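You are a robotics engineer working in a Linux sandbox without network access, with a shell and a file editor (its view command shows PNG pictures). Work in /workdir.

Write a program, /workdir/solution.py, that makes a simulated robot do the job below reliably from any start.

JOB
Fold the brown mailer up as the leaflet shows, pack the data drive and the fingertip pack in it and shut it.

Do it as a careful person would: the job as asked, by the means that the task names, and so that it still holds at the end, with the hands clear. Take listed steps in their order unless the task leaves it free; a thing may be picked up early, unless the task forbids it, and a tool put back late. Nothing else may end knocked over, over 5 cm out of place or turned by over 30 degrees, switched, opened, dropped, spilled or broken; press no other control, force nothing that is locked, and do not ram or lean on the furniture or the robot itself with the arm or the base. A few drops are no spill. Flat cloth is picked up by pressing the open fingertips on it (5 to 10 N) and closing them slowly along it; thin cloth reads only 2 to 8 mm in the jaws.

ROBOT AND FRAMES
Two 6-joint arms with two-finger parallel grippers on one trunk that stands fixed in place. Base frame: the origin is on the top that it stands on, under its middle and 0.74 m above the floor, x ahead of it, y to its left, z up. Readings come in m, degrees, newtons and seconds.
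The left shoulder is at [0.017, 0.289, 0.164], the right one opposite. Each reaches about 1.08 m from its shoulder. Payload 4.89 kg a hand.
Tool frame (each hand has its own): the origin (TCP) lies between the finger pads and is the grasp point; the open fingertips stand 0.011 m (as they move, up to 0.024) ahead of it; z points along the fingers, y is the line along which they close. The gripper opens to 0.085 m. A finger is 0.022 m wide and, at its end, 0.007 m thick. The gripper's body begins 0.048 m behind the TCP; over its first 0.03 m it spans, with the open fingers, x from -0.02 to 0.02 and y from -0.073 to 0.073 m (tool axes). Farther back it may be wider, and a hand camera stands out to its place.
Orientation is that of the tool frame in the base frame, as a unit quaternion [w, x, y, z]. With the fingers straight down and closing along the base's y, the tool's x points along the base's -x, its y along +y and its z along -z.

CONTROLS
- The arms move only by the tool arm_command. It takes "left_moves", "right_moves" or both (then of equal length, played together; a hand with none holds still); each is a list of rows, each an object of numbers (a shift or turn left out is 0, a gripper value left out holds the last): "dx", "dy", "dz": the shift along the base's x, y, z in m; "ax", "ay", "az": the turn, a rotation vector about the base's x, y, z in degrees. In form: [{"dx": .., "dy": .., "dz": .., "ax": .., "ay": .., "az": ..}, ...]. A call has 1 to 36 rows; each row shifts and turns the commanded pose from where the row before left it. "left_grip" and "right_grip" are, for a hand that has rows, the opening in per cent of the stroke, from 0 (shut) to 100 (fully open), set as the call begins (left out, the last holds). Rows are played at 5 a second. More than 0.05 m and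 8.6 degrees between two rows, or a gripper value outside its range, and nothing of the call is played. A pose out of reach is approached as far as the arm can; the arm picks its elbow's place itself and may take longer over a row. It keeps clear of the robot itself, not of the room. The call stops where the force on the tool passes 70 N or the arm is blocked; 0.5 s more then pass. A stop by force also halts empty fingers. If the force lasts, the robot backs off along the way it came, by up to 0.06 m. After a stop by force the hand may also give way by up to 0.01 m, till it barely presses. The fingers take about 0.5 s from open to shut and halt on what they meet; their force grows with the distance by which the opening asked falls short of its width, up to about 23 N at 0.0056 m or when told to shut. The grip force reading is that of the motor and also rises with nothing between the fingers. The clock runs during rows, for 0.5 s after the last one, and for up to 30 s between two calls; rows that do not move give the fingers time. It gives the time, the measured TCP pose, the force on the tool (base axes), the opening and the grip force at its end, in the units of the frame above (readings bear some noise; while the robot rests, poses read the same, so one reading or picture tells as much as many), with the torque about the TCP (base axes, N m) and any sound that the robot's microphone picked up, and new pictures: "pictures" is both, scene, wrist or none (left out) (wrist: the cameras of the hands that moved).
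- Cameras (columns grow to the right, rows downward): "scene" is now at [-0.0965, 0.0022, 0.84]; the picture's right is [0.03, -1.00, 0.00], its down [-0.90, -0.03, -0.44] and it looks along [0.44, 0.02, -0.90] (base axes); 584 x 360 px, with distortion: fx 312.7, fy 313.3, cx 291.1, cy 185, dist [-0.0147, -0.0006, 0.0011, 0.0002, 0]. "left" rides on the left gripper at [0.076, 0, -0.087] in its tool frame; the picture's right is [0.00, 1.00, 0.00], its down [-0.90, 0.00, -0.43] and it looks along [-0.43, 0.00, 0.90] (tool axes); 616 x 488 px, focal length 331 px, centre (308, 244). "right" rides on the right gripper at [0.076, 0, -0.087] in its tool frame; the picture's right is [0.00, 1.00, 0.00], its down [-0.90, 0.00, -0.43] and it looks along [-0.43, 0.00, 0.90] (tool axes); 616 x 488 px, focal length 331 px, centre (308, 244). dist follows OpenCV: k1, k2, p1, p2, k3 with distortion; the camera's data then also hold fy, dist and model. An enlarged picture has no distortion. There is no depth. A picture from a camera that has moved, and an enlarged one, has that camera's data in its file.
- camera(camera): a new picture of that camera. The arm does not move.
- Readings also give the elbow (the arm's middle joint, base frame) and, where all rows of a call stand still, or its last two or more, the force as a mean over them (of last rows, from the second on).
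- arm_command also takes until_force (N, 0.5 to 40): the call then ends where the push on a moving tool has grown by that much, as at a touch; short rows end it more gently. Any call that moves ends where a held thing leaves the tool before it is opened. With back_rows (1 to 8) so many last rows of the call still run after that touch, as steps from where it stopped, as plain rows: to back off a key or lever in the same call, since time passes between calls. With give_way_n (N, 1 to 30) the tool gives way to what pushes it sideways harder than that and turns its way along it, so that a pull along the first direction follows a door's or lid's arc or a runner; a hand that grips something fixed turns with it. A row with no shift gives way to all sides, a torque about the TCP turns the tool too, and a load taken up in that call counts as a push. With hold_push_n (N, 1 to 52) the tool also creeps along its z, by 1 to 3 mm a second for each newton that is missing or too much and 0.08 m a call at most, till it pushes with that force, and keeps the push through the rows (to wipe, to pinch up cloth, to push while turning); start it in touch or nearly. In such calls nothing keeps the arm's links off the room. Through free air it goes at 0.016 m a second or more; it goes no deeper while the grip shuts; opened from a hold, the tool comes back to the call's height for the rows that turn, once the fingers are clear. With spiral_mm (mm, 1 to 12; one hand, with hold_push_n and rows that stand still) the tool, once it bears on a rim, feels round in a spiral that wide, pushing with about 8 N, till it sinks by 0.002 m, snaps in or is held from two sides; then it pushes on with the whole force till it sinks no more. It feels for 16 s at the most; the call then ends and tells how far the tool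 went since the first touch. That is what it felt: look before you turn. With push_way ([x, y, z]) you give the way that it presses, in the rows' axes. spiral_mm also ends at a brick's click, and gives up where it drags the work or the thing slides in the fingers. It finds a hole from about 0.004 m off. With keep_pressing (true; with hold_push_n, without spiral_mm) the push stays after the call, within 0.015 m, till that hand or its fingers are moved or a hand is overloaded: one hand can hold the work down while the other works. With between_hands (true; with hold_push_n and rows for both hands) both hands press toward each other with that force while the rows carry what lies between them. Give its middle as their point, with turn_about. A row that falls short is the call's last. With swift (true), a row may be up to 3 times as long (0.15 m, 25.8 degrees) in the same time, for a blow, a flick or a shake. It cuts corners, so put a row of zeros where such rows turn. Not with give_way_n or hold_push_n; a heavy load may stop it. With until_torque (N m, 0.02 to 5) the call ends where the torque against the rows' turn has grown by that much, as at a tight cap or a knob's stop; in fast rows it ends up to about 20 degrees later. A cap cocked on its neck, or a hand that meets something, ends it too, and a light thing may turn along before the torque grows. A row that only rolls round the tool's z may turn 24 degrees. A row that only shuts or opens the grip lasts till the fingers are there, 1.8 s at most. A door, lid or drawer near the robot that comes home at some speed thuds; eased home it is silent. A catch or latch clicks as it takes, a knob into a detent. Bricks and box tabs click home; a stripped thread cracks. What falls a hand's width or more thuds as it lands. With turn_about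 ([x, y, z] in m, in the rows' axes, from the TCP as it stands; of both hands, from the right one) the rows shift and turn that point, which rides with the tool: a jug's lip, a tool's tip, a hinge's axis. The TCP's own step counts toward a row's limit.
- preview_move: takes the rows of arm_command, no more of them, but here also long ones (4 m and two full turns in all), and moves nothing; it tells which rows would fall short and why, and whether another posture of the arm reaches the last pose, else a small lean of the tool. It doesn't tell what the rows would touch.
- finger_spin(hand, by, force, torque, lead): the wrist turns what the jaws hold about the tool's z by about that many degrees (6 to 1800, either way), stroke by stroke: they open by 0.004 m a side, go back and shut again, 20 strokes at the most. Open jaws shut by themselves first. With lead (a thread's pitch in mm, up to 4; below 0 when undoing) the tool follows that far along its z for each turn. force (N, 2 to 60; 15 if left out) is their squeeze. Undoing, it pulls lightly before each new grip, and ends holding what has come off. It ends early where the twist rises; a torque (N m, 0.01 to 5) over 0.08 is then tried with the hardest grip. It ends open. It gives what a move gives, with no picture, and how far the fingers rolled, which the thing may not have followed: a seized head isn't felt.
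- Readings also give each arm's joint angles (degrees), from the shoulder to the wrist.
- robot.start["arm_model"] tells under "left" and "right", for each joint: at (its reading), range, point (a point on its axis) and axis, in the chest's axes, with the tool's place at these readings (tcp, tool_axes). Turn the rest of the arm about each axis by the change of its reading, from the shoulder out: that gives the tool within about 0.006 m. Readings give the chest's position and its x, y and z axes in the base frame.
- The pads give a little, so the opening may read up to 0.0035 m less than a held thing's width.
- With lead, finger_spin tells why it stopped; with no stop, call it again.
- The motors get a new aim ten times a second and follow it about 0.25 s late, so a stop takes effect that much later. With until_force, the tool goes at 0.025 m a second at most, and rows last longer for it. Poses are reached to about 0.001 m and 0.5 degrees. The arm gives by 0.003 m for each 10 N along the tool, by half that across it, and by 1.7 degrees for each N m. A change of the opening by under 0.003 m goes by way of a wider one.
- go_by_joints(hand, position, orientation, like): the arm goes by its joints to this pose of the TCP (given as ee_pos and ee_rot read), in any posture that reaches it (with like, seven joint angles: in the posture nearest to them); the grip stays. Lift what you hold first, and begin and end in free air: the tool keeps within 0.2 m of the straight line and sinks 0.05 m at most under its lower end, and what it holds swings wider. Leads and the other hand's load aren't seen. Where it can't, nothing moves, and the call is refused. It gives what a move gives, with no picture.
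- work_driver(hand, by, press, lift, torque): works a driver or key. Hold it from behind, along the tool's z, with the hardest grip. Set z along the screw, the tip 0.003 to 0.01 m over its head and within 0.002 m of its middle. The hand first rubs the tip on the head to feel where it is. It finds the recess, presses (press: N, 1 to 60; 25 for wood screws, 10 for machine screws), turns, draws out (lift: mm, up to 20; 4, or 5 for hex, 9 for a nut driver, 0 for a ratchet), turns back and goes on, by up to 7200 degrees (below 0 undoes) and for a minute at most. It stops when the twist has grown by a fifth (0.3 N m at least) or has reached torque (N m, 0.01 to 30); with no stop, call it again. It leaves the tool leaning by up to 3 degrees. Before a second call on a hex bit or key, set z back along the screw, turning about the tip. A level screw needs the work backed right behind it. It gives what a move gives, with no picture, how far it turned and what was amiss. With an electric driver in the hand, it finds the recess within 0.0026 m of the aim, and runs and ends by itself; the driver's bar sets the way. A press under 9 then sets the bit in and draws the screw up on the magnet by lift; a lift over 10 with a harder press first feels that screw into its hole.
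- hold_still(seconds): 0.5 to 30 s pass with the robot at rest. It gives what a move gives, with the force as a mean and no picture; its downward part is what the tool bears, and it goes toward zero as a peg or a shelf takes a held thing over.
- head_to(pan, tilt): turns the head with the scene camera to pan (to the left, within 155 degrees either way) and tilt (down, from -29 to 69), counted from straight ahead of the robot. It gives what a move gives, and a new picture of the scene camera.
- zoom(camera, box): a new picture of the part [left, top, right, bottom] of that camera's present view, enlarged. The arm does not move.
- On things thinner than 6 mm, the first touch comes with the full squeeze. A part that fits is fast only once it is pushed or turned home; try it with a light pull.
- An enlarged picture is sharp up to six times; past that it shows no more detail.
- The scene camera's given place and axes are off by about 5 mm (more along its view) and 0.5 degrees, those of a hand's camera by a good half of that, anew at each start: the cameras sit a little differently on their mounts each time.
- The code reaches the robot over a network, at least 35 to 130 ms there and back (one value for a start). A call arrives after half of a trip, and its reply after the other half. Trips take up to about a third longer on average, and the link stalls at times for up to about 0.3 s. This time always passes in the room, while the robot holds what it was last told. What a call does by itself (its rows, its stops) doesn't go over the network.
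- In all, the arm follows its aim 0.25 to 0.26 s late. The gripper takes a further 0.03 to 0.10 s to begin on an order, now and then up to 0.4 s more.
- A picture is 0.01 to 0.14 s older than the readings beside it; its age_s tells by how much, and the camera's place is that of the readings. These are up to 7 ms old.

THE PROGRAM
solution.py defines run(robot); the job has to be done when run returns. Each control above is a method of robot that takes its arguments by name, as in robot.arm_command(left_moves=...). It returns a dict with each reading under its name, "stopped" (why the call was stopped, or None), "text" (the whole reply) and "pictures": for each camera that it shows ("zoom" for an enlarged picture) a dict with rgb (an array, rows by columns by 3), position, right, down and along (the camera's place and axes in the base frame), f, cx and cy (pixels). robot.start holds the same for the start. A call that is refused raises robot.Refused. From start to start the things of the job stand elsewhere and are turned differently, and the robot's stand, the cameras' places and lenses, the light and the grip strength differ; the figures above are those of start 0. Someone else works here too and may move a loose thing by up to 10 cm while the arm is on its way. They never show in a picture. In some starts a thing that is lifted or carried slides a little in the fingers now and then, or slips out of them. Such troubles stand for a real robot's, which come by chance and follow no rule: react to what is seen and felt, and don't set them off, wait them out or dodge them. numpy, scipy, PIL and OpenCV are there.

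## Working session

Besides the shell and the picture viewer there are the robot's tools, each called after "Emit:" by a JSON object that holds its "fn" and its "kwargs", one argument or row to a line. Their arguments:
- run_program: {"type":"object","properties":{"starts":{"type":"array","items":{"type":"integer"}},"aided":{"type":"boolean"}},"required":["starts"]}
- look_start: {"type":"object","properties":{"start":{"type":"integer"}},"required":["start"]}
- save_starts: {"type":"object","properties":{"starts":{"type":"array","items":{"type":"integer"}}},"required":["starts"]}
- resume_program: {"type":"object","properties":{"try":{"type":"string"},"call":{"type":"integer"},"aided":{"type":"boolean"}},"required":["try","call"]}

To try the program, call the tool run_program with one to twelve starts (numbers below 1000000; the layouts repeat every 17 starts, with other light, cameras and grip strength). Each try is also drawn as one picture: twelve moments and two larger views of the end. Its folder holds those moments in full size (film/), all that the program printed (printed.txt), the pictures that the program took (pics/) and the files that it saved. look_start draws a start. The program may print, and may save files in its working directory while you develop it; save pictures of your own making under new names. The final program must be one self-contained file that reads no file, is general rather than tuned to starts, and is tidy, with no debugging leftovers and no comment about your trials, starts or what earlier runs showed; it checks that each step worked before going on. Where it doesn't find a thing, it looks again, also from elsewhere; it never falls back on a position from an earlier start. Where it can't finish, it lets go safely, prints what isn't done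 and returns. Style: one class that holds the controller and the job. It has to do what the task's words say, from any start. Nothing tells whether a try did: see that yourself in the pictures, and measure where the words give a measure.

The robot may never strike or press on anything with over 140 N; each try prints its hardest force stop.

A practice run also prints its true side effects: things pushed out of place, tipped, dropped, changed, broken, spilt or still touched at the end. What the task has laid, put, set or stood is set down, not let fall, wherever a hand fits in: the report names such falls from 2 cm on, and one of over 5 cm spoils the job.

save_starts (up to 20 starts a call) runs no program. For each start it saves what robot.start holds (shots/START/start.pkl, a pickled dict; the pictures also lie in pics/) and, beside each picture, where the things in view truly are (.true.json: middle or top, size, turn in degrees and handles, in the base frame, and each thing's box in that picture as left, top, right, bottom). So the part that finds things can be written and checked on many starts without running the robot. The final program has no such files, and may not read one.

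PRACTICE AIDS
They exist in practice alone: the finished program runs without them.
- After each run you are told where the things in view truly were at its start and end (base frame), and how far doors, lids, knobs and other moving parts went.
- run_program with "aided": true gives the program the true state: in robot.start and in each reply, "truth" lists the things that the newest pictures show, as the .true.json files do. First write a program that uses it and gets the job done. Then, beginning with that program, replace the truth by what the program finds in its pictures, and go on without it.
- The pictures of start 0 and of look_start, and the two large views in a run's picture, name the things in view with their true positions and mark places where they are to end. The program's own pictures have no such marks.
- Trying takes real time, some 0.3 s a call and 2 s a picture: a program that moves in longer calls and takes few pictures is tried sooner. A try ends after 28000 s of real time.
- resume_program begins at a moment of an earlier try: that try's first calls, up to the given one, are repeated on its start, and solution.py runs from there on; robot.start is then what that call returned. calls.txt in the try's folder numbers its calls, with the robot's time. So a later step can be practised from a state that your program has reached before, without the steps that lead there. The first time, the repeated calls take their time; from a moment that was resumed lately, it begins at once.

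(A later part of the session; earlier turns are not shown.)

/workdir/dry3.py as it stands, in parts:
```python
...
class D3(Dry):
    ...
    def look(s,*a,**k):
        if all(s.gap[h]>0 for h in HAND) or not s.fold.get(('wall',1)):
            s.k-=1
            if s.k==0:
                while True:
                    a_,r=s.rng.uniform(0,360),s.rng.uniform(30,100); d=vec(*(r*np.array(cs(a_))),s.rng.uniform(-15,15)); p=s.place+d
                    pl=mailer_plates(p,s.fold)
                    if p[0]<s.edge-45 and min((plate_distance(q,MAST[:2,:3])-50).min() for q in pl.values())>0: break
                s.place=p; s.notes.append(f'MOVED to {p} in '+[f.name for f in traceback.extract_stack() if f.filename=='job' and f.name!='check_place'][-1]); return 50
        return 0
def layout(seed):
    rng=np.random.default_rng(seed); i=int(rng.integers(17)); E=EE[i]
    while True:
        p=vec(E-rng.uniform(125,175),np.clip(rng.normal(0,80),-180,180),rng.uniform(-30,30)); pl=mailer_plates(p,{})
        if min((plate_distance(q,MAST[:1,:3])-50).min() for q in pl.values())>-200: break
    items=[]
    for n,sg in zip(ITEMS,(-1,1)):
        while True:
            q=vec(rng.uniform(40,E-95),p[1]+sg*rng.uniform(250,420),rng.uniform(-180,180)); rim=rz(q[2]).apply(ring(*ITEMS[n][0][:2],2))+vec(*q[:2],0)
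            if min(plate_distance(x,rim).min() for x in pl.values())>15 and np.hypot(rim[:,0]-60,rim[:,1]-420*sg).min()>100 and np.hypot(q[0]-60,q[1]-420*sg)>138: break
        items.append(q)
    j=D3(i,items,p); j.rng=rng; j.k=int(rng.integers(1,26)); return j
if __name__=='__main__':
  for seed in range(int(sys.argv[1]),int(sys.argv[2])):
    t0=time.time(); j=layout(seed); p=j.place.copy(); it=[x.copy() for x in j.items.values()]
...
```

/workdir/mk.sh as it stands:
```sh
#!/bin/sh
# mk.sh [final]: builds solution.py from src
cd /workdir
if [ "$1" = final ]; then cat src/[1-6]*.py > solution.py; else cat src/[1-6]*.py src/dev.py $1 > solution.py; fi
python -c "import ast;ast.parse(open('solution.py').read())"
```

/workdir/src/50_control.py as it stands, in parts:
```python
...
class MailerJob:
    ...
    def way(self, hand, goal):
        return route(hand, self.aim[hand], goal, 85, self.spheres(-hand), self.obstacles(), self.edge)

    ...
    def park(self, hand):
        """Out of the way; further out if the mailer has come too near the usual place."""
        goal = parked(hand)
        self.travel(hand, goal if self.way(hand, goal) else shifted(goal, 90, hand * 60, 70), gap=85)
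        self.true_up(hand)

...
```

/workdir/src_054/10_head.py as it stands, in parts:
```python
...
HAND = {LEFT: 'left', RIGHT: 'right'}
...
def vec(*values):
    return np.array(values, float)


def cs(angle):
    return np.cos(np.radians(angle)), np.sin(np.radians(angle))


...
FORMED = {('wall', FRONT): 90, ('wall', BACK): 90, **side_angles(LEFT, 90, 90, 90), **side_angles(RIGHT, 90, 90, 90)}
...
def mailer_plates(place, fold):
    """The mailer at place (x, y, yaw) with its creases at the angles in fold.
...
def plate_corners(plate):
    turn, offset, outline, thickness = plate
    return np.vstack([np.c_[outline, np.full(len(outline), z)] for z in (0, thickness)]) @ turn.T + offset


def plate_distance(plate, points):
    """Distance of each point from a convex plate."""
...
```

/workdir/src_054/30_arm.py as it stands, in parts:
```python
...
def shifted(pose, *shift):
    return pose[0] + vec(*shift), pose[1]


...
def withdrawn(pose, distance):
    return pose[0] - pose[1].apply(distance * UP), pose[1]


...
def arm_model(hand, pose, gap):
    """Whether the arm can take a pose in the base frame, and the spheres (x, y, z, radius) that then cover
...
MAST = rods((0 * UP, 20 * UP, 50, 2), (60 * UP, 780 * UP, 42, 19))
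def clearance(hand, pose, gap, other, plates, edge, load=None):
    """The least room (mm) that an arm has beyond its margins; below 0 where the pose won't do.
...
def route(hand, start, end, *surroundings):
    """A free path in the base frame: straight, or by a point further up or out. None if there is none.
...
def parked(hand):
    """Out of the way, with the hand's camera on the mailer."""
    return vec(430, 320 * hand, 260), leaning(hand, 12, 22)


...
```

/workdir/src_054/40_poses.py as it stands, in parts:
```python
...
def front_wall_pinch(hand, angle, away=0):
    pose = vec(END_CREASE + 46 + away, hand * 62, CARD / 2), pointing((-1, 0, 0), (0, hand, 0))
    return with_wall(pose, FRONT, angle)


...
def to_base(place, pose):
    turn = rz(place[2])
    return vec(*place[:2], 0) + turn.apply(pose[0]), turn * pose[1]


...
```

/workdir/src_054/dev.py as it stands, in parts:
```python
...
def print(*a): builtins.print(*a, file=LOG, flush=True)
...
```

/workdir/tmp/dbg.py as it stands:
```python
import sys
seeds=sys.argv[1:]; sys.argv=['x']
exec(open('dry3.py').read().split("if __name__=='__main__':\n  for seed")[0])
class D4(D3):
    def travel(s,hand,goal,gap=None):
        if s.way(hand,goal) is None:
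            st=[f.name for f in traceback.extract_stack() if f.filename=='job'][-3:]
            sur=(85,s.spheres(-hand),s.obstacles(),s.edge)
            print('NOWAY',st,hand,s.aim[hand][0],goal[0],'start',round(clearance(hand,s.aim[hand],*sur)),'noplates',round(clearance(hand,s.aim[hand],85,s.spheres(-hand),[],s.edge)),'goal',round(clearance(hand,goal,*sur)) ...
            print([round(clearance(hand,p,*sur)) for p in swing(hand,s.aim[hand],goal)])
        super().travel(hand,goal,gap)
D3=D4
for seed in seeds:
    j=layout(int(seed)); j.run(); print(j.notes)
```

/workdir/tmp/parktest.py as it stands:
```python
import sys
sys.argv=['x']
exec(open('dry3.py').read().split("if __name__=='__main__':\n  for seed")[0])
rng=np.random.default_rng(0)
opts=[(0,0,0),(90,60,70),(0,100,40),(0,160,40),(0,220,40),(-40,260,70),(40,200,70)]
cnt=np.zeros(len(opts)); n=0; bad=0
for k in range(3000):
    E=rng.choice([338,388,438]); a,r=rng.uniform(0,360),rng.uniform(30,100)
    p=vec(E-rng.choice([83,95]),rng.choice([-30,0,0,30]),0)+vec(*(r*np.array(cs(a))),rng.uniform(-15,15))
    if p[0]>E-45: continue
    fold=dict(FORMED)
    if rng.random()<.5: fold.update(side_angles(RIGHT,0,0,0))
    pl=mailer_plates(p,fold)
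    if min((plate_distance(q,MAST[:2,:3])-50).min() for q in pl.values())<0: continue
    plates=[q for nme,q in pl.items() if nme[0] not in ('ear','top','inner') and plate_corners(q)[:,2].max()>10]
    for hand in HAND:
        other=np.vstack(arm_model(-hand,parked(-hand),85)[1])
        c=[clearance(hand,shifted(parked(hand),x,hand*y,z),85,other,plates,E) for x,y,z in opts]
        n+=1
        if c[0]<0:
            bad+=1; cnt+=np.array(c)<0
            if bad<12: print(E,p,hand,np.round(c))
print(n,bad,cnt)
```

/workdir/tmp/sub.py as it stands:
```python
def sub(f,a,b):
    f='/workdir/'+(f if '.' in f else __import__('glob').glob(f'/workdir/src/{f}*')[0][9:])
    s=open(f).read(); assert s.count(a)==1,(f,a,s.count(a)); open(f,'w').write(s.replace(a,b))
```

```bash
cd /workdir; sed -i 's/^opts=.*/opts=[(0,0,0),(0,160,40),(-40,260,70),(-60,300,70),(-80,340,70),(-110,360,70),(-60,300,20)]/; s/if bad<12/if bad<4/' tmp/parktest.py; FAST=1 python tmp/parktest.py; cat src/20_pictures.py
```

```text
338 [179. -50.  13.] -1 [-7.  6. 37. 51. 64. 76. 51.]
338 [182. -68.  -1.] -1 [-24.  11.  47.  61.  75.  86.  61.]
338 [238.  99.   9.] 1 [-25. -18.  13.  27.  40.  53.  27.]
4796 171 [171.  87.  13.   6.   2.   0.   6.]
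# ---------------------------------------------------------------- pictures
# A view is a dict: camera, position, axes (right, down, along as columns), focal, centre, dist,
# rgb (the table is white at 1) and clear (0 where the robot is in the way).

def corrected(view, error):
    """The view with its camera shifted (mm) and turned (degrees) in its own axes."""
    turn = cv2.Rodrigues(np.radians(error[3:]))[0]
    return dict(view, position=view['position'] + view['axes'] @ error[:3], axes=view['axes'] @ turn)


def project(view, points):
    """Pixels of points, and the size of a pixel at each of them."""
    local = (points - view['position']) @ view['axes']
    depth = np.maximum(local[..., 2], 20)
    x, y = np.clip(local[..., 0] / depth, -3, 3), np.clip(local[..., 1] / depth, -3, 3)
    k1, k2, p1, p2, k3 = view['dist']
    r2 = np.minimum(x * x + y * y, 3)
    radial = 1 + r2 * (k1 + r2 * (k2 + r2 * k3))
    bent = np.stack([x * radial + 2 * p1 * x * y + p2 * (r2 + 2 * x * x),
                     y * radial + p1 * (r2 + 2 * y * y) + 2 * p2 * x * y], -1)
    return bent * view['focal'] + view['centre'], depth / view['focal'][0]


def sample(image, pixels, outside=0.):
    """The image's values at rows of pixels."""
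    return cv2.remap(image, pixels.astype(np.float32), None, cv2.INTER_LINEAR,
                     borderMode=cv2.BORDER_CONSTANT, borderValue=outside)


def clear_of(view, spheres):
    """An image that is 0 where the spheres are seen, else 1."""
    clear = np.ones(view['rgb'].shape[:2], np.float32)
    spheres = spheres[(spheres[:, :3] - view['position']) @ view['axes'][:, 2] > spheres[:, 3] + 20]
    for (x, y), size, radius in zip(*project(view, spheres[:, :3]), spheres[:, 3]):
        cv2.circle(clear, (int(x), int(y)), int((radius + 3) / size), 0, -1)
    return clear


def colour_maps(view, colour):
    """Two images: how surely (-1 to 1) a pixel has the colour, and a level that steps at its edges."""
    if colour not in view:
        rgb = cv2.GaussianBlur(view['rgb'], (0, 0), 0.7)
        red, green, blue = cv2.split(rgb)
        total = red + green + blue + 0.05
        if colour == 'brown':
            level = red - blue
            sure = np.minimum(level / total - 0.075, (green - blue) / total - 0.035) / 0.035
        elif colour == 'blue':
            level = -red
            sure = ((blue - red) / np.clip(total, 0.7, 1.2) - 0.14) / 0.08
        elif colour == 'dark':
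            level = -np.maximum(red, blue)
            bright = cv2.blur(cv2.dilate(cv2.blur(np.maximum(red, blue), (5, 5)), np.ones((61, 61))), (21, 21))
            sure = (0.6 + level / np.maximum(bright, 0.5)) / 0.08
        else:
            level = red
            sure = (red - 0.5) / 0.1
        view[colour] = np.clip(sure, -1, 1) * view['clear'], level
    return view[colour]


def silhouette(view, plates):
    mask = np.zeros(view['rgb'].shape[:2], np.uint8)
    for plate in plates.values():
        pixels = project(view, plate_corners(plate))[0]
        cv2.fillConvexPoly(mask, cv2.convexHull(np.round(pixels * 16).astype(np.int32)), 1, shift=4)
    return mask.astype(np.float32)


def outline_points(view, plates, spacing=4):
    """Points on the plates' outline in a view: their plates' names, their places on them, outward normals."""
    mask = silhouette(view, plates)
    found = {}
    for name, (turn, offset, outline, thickness) in plates.items():
        local, edge = [], []
        for a, b in zip(outline, np.roll(outline, -1, 0)):
            count = int(np.linalg.norm(b - a) / spacing) + 1
            local += [(*(a + (b - a) * (i + 0.5) / count), 0) for i in range(count)]
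            edge += [(*(b - a) / np.linalg.norm(b - a), 0)] * count
        low, edge = np.array(local), np.array(edge)
        high = low + thickness * UP
        at_low, at_high, ahead, middle = (project(view, p @ turn.T + offset)[0] for p in (
            low, high, low + edge, (low + high).mean(0) / 2))
        normal = (ahead - at_low) @ np.array([[0., -1], [1, 0]])
        normal /= np.linalg.norm(normal, axis=1, keepdims=True) + 1e-9
        normal *= np.sign((((at_low + at_high) / 2 - middle) * normal).sum(1))[:, None]
        upper = (((at_high - at_low) * normal).sum(1) > 0)[:, None]
        pixels = np.where(upper, at_high, at_low)
        free = sample(mask, pixels[:, None] + normal[:, None] * vec(2.5, 5)[:, None], 1).max(1) < 0.5
        if free.any():
            found[name] = np.where(upper, high, low)[free], normal[free]
    return found


def match_edges(view, plates, colour, reach):
    """Pair the plates' outline with the nearest edges of the colour, at most reach mm away.

    Gives the pairs (plate, points on it, normals, pixels) and how many outline points there were.
    """
    sure, level = colour_maps(view, colour)
    pairs, total = [], 0
    for name, (local, normal) in outline_points(view, plates).items():
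        pixels, scale = project(view, local @ plates[name][0].T + plates[name][1])
        half = int(2 * max(reach / scale.mean(), 2))
        steps = np.arange(-half - 6, half + 7) / 2
        line = pixels[:, None] + normal[:, None] * steps[:, None]
        is_in, value = sample(sure, line, np.nan), sample(level, line, np.nan)
        middle = np.arange(6, len(steps) - 6)
        step = sum(value[:, middle - k] - value[:, middle + k] for k in (1, 2, 3))
        real = (is_in[:, middle - 6] > 0) & (is_in[:, middle + 6] < 0)
        step = np.nan_to_num(np.where(real, step, 0))
        best = (step * (1 - 0.4 * np.abs(steps[middle]) / steps[middle[-1]])).argmax(1)
        rows = np.flatnonzero((best > 0) & (best < len(middle) - 1))
        before, peak, after = (step[rows, best[rows] + k] for k in (-1, 0, 1))
        good = (before > 0) & (after > 0)
        shift = np.clip(0.5 * (before - after) / np.minimum(before - 2 * peak + after, -1e-6), -1, 1)
        rows, distance = rows[good], (steps[middle[best[rows]]] + shift / 2)[good]
        total += (np.abs(is_in[:, [half, half + 12]]) > 0).all(1).sum()
        if len(rows):
            pairs.append((name, local[rows], normal[rows], pixels[rows] + normal[rows] * distance[:, None]))
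    return pairs, total


def edge_errors(view, plates, pairs):
    errors = [np.zeros(0)]
    for name, local, normal, target in pairs:
        pixels, scale = project(view, local @ plates[name][0].T + plates[name][1])
        errors.append(((pixels - target) * normal).sum(1) * scale)
    return np.concatenate(errors)


def fit_outline(model, guess, spread, colour, reaches):
    """Fit the parameters of model, which gives (views, plates), to the colour's edges.

    Gives the parameters and the share of the outline that then lies on an edge.
    """
    guess, spread = np.array(guess, float), np.array(spread, float)
    values = guess.copy()
    for reach in reaches:
        views, plates = model(values)
        matches = [match_edges(view, plates, colour, reach) for view in views]

        def errors(trial):
            views, plates = model(trial)
            return np.concatenate([edge_errors(view, plates, pairs) for view, (pairs, _) in zip(views, matches)])

        def softened(trial):
            error, soft = errors(trial), max(reach / 4, 0.7)
            return np.r_[np.sign(error) * np.sqrt(np.log1p((error / soft) ** 2)) * soft / 2, (trial - guess) / spread]

        values = least_squares(softened, values, x_scale=spread, max_nfev=6).x
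    return values, (np.abs(errors(values)) < 2).sum() / max(sum(total for _, total in matches), 1)


def overlap(views, place, fold):
    """Area (square cm) of the mailer's silhouette that is card, less the area that is not."""
    plates = mailer_plates(place, fold)
    return sum((silhouette(view, plates) * colour_maps(view, 'brown')[0]).sum()
               * project(view, plates['floor'][1])[1] ** 2 for view in views) / 100


def search_place(views, probes, xs, ys, yaws):
    """The place (x, y, yaw) where one of the views best shows the probes' colours, and that score.

    A probe is (colour, 1 to have it or -1 not to, points relative to the place). The score, -1 to 1, is
    midway between the probes' mean and the worst of them; what lies outside a picture counts nothing.
    """
    def scores(view, grid, yaw, share=slice(None)):
        each = [sign * sample(colour_maps(view, colour)[0],
                              project(view, grid[:, None] + rz(yaw).apply(points[share]))[0]).mean(1)
                for colour, sign, points in probes]
        return (np.mean(each, 0) + np.min(each, 0)) / 2

    grid = np.array([(x, y, 0) for x in xs for y in ys], float)
    best = None, -np.inf
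    for view in views:
        rough = sum(scores(view, grid, yaw, slice(i % 7, None, 7)) for i, yaw in enumerate(yaws[::len(yaws) // 9]))
        likely = grid[np.argsort(-rough)[:400]]
        for yaw in yaws:
            score = scores(view, likely, yaw)
            if score.max() > best[1]:
                best = vec(*likely[score.argmax(), :2], yaw), score.max()
    return best


def ring(length, width, z):
    """Points round a rectangle."""
    corners = np.array(rectangle(-length / 2, length / 2, -width / 2, width / 2))
    return np.array([(*(a + (b - a) * f), z) for a, b in zip(corners, np.roll(corners, -1, 0))
                     for f in np.arange(8) / 8])


def item_probes(name, face_up):
    """A thing's colour with the bright table round it. The dark thing has a bright label on its face."""
    (length, width, height), colour, _ = ITEMS[name]
    around = ring(length + 30, width + 30, height / 2)
    probes = [(colour, 1, ring(length - 9, width - 9, height)), (colour, -1, around), ('bright', 1, around)]
    if colour == 'dark' and face_up:
        probes.append(('bright', 1, ring(30, 22, height)))
    return probes


def mailer_probes(view, place, fold):
    """Points that are card, and points just outside the outline as this view sees it."""
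    plates = mailer_plates(place, fold)
    inside, outside = [], []
    for name, (local, normal) in outline_points(view, plates, spacing=15).items():
        points = local @ plates[name][0].T + plates[name][1]
        outward = 10 * normal @ view['axes'][:, :2].T
        inside.append(points - outward)
        outside.append(points + outward)
    return [('brown', sign, rz(-place[2]).apply(np.vstack(points) - vec(*place[:2], 0)))
            for sign, points in ((1, inside), (-1, outside))]


def locate_mailer(views, place, fold):
    """The share of the mailer's outline that is found, its place and its crease angles, from a guess at both.

    Where the guess leads to a poor fit, other leans of the back wall are tried, and then other places.
    """
    def fit(place, fold):
        values, share = fit_outline(lambda x: (views, mailer_plates(x[:3], dict(zip(fold, x[3:])))),
                                    [*place, *fold.values()], [20, 20, 8] + [3] * len(fold), 'brown', (14, 6, 3))
        return share, values[:3], dict(zip(fold, values[3:]))

    def best_lean(place):
        fits = [fit(place, fold)]
        for change in (-7, 7, -14):
            if fold.get(('wall', BACK)) and max(share for share, _, _ in fits) < 0.88:
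                fits.append(fit(place, {**fold, ('wall', BACK): fold['wall', BACK] + change}))
        return max(fits, key=lambda result: result[0])

    nearby = best_lean(place)
    if nearby[0] > 0.7:
        return nearby
    shifts = np.arange(-150, 151, 10)
    found, _ = search_place(views[:1], mailer_probes(views[0], place, fold), place[0] + shifts, place[1] + shifts,
                            place[2] + np.arange(-44, 45, 4))
    return max(nearby, best_lean(found), key=lambda result: result[0])


def inside_box(view, place, name):
    """Where in the box (u, v) a thing lies; None if it isn't there."""
    grid = np.array([[(u, v, 15.) for u in range(-60, 61, 2)] for v in range(-96, 97, 2)])
    pixels = project(view, grid @ rz(place[2]).as_matrix().T + vec(*place[:2], 0))[0]
    blue, brown = (sample(colour_maps(view, colour)[0], pixels) for colour in ('blue', 'brown'))
    mask = blue > 0 if ITEMS[name][1] == 'blue' else (blue < 0) & (brown < 0)
    mask = cv2.morphologyEx(mask.astype(np.uint8), cv2.MORPH_OPEN, np.ones((3, 3))) > 0
    return grid[mask, :2].mean(0) if 4 * mask.sum() > 0.45 * np.prod(ITEMS[name][0][:2]) else None


def table_edge(view):
    """The x of the table's front edge."""
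    xs, ys = np.arange(250., 600), np.arange(-450., 450, 10)
    pixels = project(view, np.array([[(x, y, 0) for x in xs] for y in ys]))[0]
    level = sample(colour_maps(view, 'bright')[1], pixels, np.nan)
    drop = np.nan_to_num(level[:, :-4] - level[:, 4:])
    return xs[np.clip(drop, 0, None).sum(0).argmax()] + 2
```

```bash
cd /workdir; ls runs/054_start1010 runs/054_start1010/film
```

```text
creep saturates: rest=0.595*max after ~8 s hold (130->77).
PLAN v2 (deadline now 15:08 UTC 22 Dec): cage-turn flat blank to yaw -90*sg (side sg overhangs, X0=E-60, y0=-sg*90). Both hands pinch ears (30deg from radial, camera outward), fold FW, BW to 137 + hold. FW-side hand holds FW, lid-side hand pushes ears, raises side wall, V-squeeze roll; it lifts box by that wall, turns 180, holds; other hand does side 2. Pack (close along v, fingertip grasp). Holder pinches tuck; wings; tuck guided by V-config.
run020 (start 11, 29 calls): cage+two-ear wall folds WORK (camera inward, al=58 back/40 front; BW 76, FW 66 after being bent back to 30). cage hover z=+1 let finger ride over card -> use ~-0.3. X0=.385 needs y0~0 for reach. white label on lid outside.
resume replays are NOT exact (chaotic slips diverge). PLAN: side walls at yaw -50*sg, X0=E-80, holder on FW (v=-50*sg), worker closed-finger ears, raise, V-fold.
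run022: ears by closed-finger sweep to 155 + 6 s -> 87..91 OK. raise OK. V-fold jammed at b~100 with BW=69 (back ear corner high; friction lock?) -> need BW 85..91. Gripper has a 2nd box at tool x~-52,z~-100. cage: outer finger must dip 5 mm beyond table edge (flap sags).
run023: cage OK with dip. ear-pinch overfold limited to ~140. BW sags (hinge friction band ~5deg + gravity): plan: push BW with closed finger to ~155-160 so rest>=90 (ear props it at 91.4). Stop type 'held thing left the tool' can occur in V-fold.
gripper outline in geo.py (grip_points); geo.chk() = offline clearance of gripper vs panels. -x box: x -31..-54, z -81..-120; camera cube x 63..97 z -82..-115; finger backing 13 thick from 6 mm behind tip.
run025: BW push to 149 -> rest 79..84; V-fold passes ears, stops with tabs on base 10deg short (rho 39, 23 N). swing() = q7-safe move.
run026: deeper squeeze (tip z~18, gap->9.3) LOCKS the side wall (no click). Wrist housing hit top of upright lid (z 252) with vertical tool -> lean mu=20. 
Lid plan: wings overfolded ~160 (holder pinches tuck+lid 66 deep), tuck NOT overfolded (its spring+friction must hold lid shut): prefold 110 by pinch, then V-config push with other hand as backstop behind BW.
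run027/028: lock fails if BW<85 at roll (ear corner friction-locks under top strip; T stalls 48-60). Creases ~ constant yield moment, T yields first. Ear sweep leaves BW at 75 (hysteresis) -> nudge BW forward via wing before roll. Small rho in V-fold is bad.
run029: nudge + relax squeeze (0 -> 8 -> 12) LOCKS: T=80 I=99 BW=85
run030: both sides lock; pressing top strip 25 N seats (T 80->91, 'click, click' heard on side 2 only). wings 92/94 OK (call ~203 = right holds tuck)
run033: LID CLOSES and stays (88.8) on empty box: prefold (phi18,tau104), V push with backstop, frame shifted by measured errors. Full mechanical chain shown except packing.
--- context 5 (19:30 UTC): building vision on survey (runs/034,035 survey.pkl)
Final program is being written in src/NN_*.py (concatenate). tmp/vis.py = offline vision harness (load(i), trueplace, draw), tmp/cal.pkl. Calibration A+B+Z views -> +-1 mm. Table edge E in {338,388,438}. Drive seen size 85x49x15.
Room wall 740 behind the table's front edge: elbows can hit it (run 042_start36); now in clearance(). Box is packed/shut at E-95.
runs/054_start1010:
calls.txt
film
film.png
pics
printed.txt
solution.py

runs/054_start1010/film:
00_0s.png
01_22s.png
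02_93s.png
03_126s.png
04_165s.png
05_205s.png
06_300s.png
07_371s.png
08_473s.png
09_594s.png
10_822s.png
11_956s.png
```

```bash
cd /workdir; python - <<'EOF'
exec(open('tmp/sub.py').read())
sub('50','''        goal = parked(hand)
        self.travel(hand, goal if self.way(hand, goal) else shifted(goal, 90, hand * 60, 70), gap=85)
''','''        goals = [shifted(parked(hand), *(out * vec(-60, hand * 300, 70))) for out in (0, 0.5, 1)]
        self.travel(hand, next((goal for goal in goals if self.way(hand, goal)), goals[0]), gap=85)
''')
EOF
FAST=1 python tmp/dbg.py 329 2>&1 | tail; time python dry3.py 329 330
```

```text
[85, 85, 71, 58, 44, 32, 21, 11, 3, -3, -7]
While closing the second side wall: the right arm finds no free way
NOWAY ['attempt', 'clear_hands', 'park'] -1 [326. -92. 267.] [ 430. -320.  260.] start 88 noplates 96 goal -7 96 other [430. 320. 260.] [251. -82. -13.]
[96, 85, 71, 58, 44, 32, 21, 11, 3, -3, -7]
While closing the second side wall: the right arm finds no free way
NOWAY ['<lambda>', 'clear_hands', 'park'] -1 [326. -92. 267.] [ 430. -320.  260.] start 88 noplates 96 goal -7 96 other [430. 320. 260.] [251. -82. -13.]
[96, 85, 71, 58, 44, 32, 21, 11, 3, -3, -7]
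While letting go: the right arm finds no free way
Not done: closing the second side wall, packing the data drive, packing the fingertip pack, folding the left wing, folding the right wing, shutting the lid
['side -1 y 60 n48 way []', 'MOVED to [251. -82. -13.] in hold_front_wall']
329 BAD 338 [200. -76.  29.] [ 229. -369. -143.] [116. 263. 132.] side -1 y 60 n48 way []; MOVED to [251. -82. -13.] in hold_front_wall cpu 29 Not done: closing the second side wall, packing the data drive, packing the fingertip pack, folding the left wing, folding the right wing, shutting the lid While closing the second side wall: the right arm finds no free way While letting go: the right arm finds no free way  
real	0m29.143s
user	0m29.114s
sys	0m0.080s
```

```bash
cd /workdir; cat > tmp/parktest2.py <<'EOF'
import sys
sys.argv=['x']
exec(open('dry3.py').read().split("if __name__=='__main__':\n  for seed")[0])
rng=np.random.default_rng(0)
opts=[(-30,150,35),(-60,300,70),(0,0,120),(0,0,200),(0,-120,70),(-30,-200,100),(120,-150,70),(200,0,100),(0,-200,0),(0,-150,200)]
cnt=np.zeros(len(opts)); n=0; bad=0; R=[]
for k in range(1500):
    E=rng.choice([338,388,438]); a,r=rng.uniform(0,360),rng.uniform(30,100)
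    p0=vec(E-rng.choice([83,95]),rng.choice([-30,0,0,30]),0)
    p=p0+vec(*(r*np.array(cs(a))),rng.uniform(-15,15))
    if p[0]>E-45: continue
    fold=dict(FORMED)
    pl=mailer_plates(p,fold)
    if min((plate_distance(q,MAST[:2,:3])-50).min() for q in pl.values())<0: continue
    plates=[q for nme,q in pl.items() if nme[0] not in ('ear','top','inner') and plate_corners(q)[:,2].max()>10]
    for hand in HAND:
        other=np.vstack(arm_model(-hand,parked(-hand),85)[1])
        start=withdrawn(to_base(p0,front_wall_pinch(hand,85,80)),70)
        sur=85,other,plates,E
        n+=1
        if clearance(hand,parked(hand),*sur)<0 or not route(hand,start,parked(hand),*sur):
            c=[bool(route(hand,start,shifted(parked(hand),x,hand*y,z),*sur)) for x,y,z in opts]
            bad+=1; cnt+=~np.array(c); R.append(c)
            if bad<25: print(E,p,hand,round(clearance(hand,start,*sur)),round(clearance(hand,parked(hand),*sur)),np.array(c)*1)
print(n,bad,cnt,(~np.array(R).any(1)).sum())
EOF
time FAST=1 python tmp/parktest2.py
```

```text
Still running in the background as job /tmp/bash_jobs.1000/a25cee44840d (pid 7722).
```

```bash
cd /workdir; cat /tmp/bash_jobs.1000/a25cee44840d/stdout /tmp/bash_jobs.1000/a25cee44840d/stderr; cat /tmp/bash_jobs.1000/a25cee44840d/rc; ps aux | grep parktest | head; diff -r src src_054; cmp solution.py tmp/final_054.py && echo same
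```

```text
388 [270. 103.  13.] 1 96 -5 [0 0 0 0 1 1 1 1 1 1]
338 [208. -80.   2.] -1 96 -24 [0 0 0 0 1 1 1 0 1 1]
338 [223.  67.  -4.] 1 95 -1 [0 0 0 0 1 1 1 1 1 1]
338 [235. -91.  -8.] -1 93 -21 [0 0 0 0 1 1 1 0 1 1]
338 [205. -93.  -4.] -1 72 -41 [0 0 0 0 0 1 1 0 1 1]
338 [195. -61.   8.] -1 96 -12 [0 0 0 0 1 1 1 0 1 1]
338 [ 261. -100.  -11.] -1 58 -10 [0 0 0 0 1 1 1 1 1 1]
338 [244.  95.   8.] 1 71 -17 [0 0 0 0 1 1 1 0 1 1]
338 [217.  60.   7.] 1 96 -5 [0 0 0 0 1 1 1 0 1 1]
338 [216. -66.   5.] -1 96 -4 [0 0 0 0 1 1 1 1 1 1]
338 [235. -66.  -8.] -1 84 -2 [0 0 0 0 1 1 1 1 1 1]
338 [211. -97.  -9.] -1 69 -40 [0 0 0 0 0 1 0 0 1 0]
338 [225.  80.  -2.] 1 96 -10 [0 0 0 0 1 1 1 1 1 1]
338 [190. -57.  10.] -1 96 -10 [0 0 0 0 1 1 1 0 1 1]
338 [215. -65. -11.] -1 88 -6 [0 0 0 0 1 1 1 0 1 1]
338 [171.  50.  -8.] 1 96 -13 [0 0 0 0 1 1 1 0 1 1]
338 [203. -87.  -8.] -1 78 -33 [0 0 0 0 0 1 0 0 1 0]
388 [224. -60.  -4.] -1 96 -2 [0 0 0 0 1 1 1 1 1 1]
388 [229. -71. -12.] -1 87 -8 [0 0 0 0 1 1 1 0 1 1]
338 [211.  77.   8.] 1 91 -21 [0 0 0 0 1 1 1 0 1 1]
338 [199.  95.   6.] 1 65 -43 [0 0 0 0 0 1 0 0 1 0]
338 [185. -48.   4.] -1 91 -7 [0 0 0 0 1 1 1 0 1 1]
338 [191.  66.   5.] 1 82 -17 [0 0 0 0 0 1 1 0 1 1]
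338 [196.  70.  12.] 1 66 -10 [0 0 0 0 0 1 0 0 1 0]
2338 86 [86. 86. 86. 86. 21.  1. 15. 64.  1. 13.] 1

real	11m16.246s
user	11m9.558s
sys	0m0.110s
0
agent     7865  0.0  0.0   4320  2644 ?        S    08:31   0:00 grep parktest
diff -r src/50_control.py src_054/50_control.py
169,170c169,170
<         goals = [shifted(parked(hand), *(out * vec(-60, hand * 300, 70))) for out in (0, 0.5, 1)]
<         self.travel(hand, next((goal for goal in goals if self.way(hand, goal)), goals[0]), gap=85)
---
>         goal = parked(hand)
>         self.travel(hand, goal if self.way(hand, goal) else shifted(goal, 90, hand * 60, 70), gap=85)
same
```

```bash
cd /workdir; cp src_054/50_control.py src/50_control.py; python - <<'EOF'
exec(open('tmp/sub.py').read())
sub('50','''        """Out of the way; further out if the mailer has come too near the usual place."""
        goal = parked(hand)
        self.travel(hand, goal if self.way(hand, goal) else shifted(goal, 90, hand * 60, 70), gap=85)
''','''        """Out of the way; nearer the middle if the mailer bars the arm's way to the usual place."""
        goal = parked(hand)
        self.travel(hand, goal if self.way(hand, goal) else shifted(goal, 0, -hand * 200, 0), gap=85)
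''')
EOF
diff -r src src_054; time timeout 500 python dry3.py 329 330
```

```text
diff -r src/50_control.py src_054/50_control.py
168c168
<         """Out of the way; nearer the middle if the mailer bars the arm's way to the usual place."""
---
>         """Out of the way; further out if the mailer has come too near the usual place."""
170c170
<         self.travel(hand, goal if self.way(hand, goal) else shifted(goal, 0, -hand * 200, 0), gap=85)
---
>         self.travel(hand, goal if self.way(hand, goal) else shifted(goal, 90, hand * 60, 70), gap=85)
329 ok 338 [200. -76.  29.] [ 229. -369. -143.] [116. 263. 132.]  cpu 28  
real	0m28.522s
user	0m28.439s
sys	0m0.157s
```

```bash
cd /workdir; ./mk.sh final; cp solution.py tmp/final_055.py; rm -rf src_055; cp -r src src_055; wc -l solution.py; awk 'length>120' solution.py | wc -l; grep -n -i -E "truth|open\(|debug|TODO" solution.py
cat > tmp/stress.py <<'EOF'
import sys
a,b=map(int,sys.argv[1:3]); sys.argv=['x']
src=open('dry3.py').read().replace("a_,r=s.rng.uniform(0,360),s.rng.uniform(30,100)","a_,r=s.rng.choice([-1,1])*s.rng.uniform(80,140),s.rng.uniform(70,100)").replace("i=int(rng.integers(17))","i=int(rng.choice([3,11,5]))").replace("int(sys.argv[1]),int(sys.argv[2])","a,b").replace("rng.integers(1,26)","rng.integers(4,26)")
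src=src.replace("for t in []","").replace("while True:\n                    a_","for _ in range(200):\n                    a_")
exec(src)
EOF
nohup nice python tmp/stress.py 1000 1050 > tmp/stress.txt 2>&1 &
```

```text
1687 solution.py
0
```

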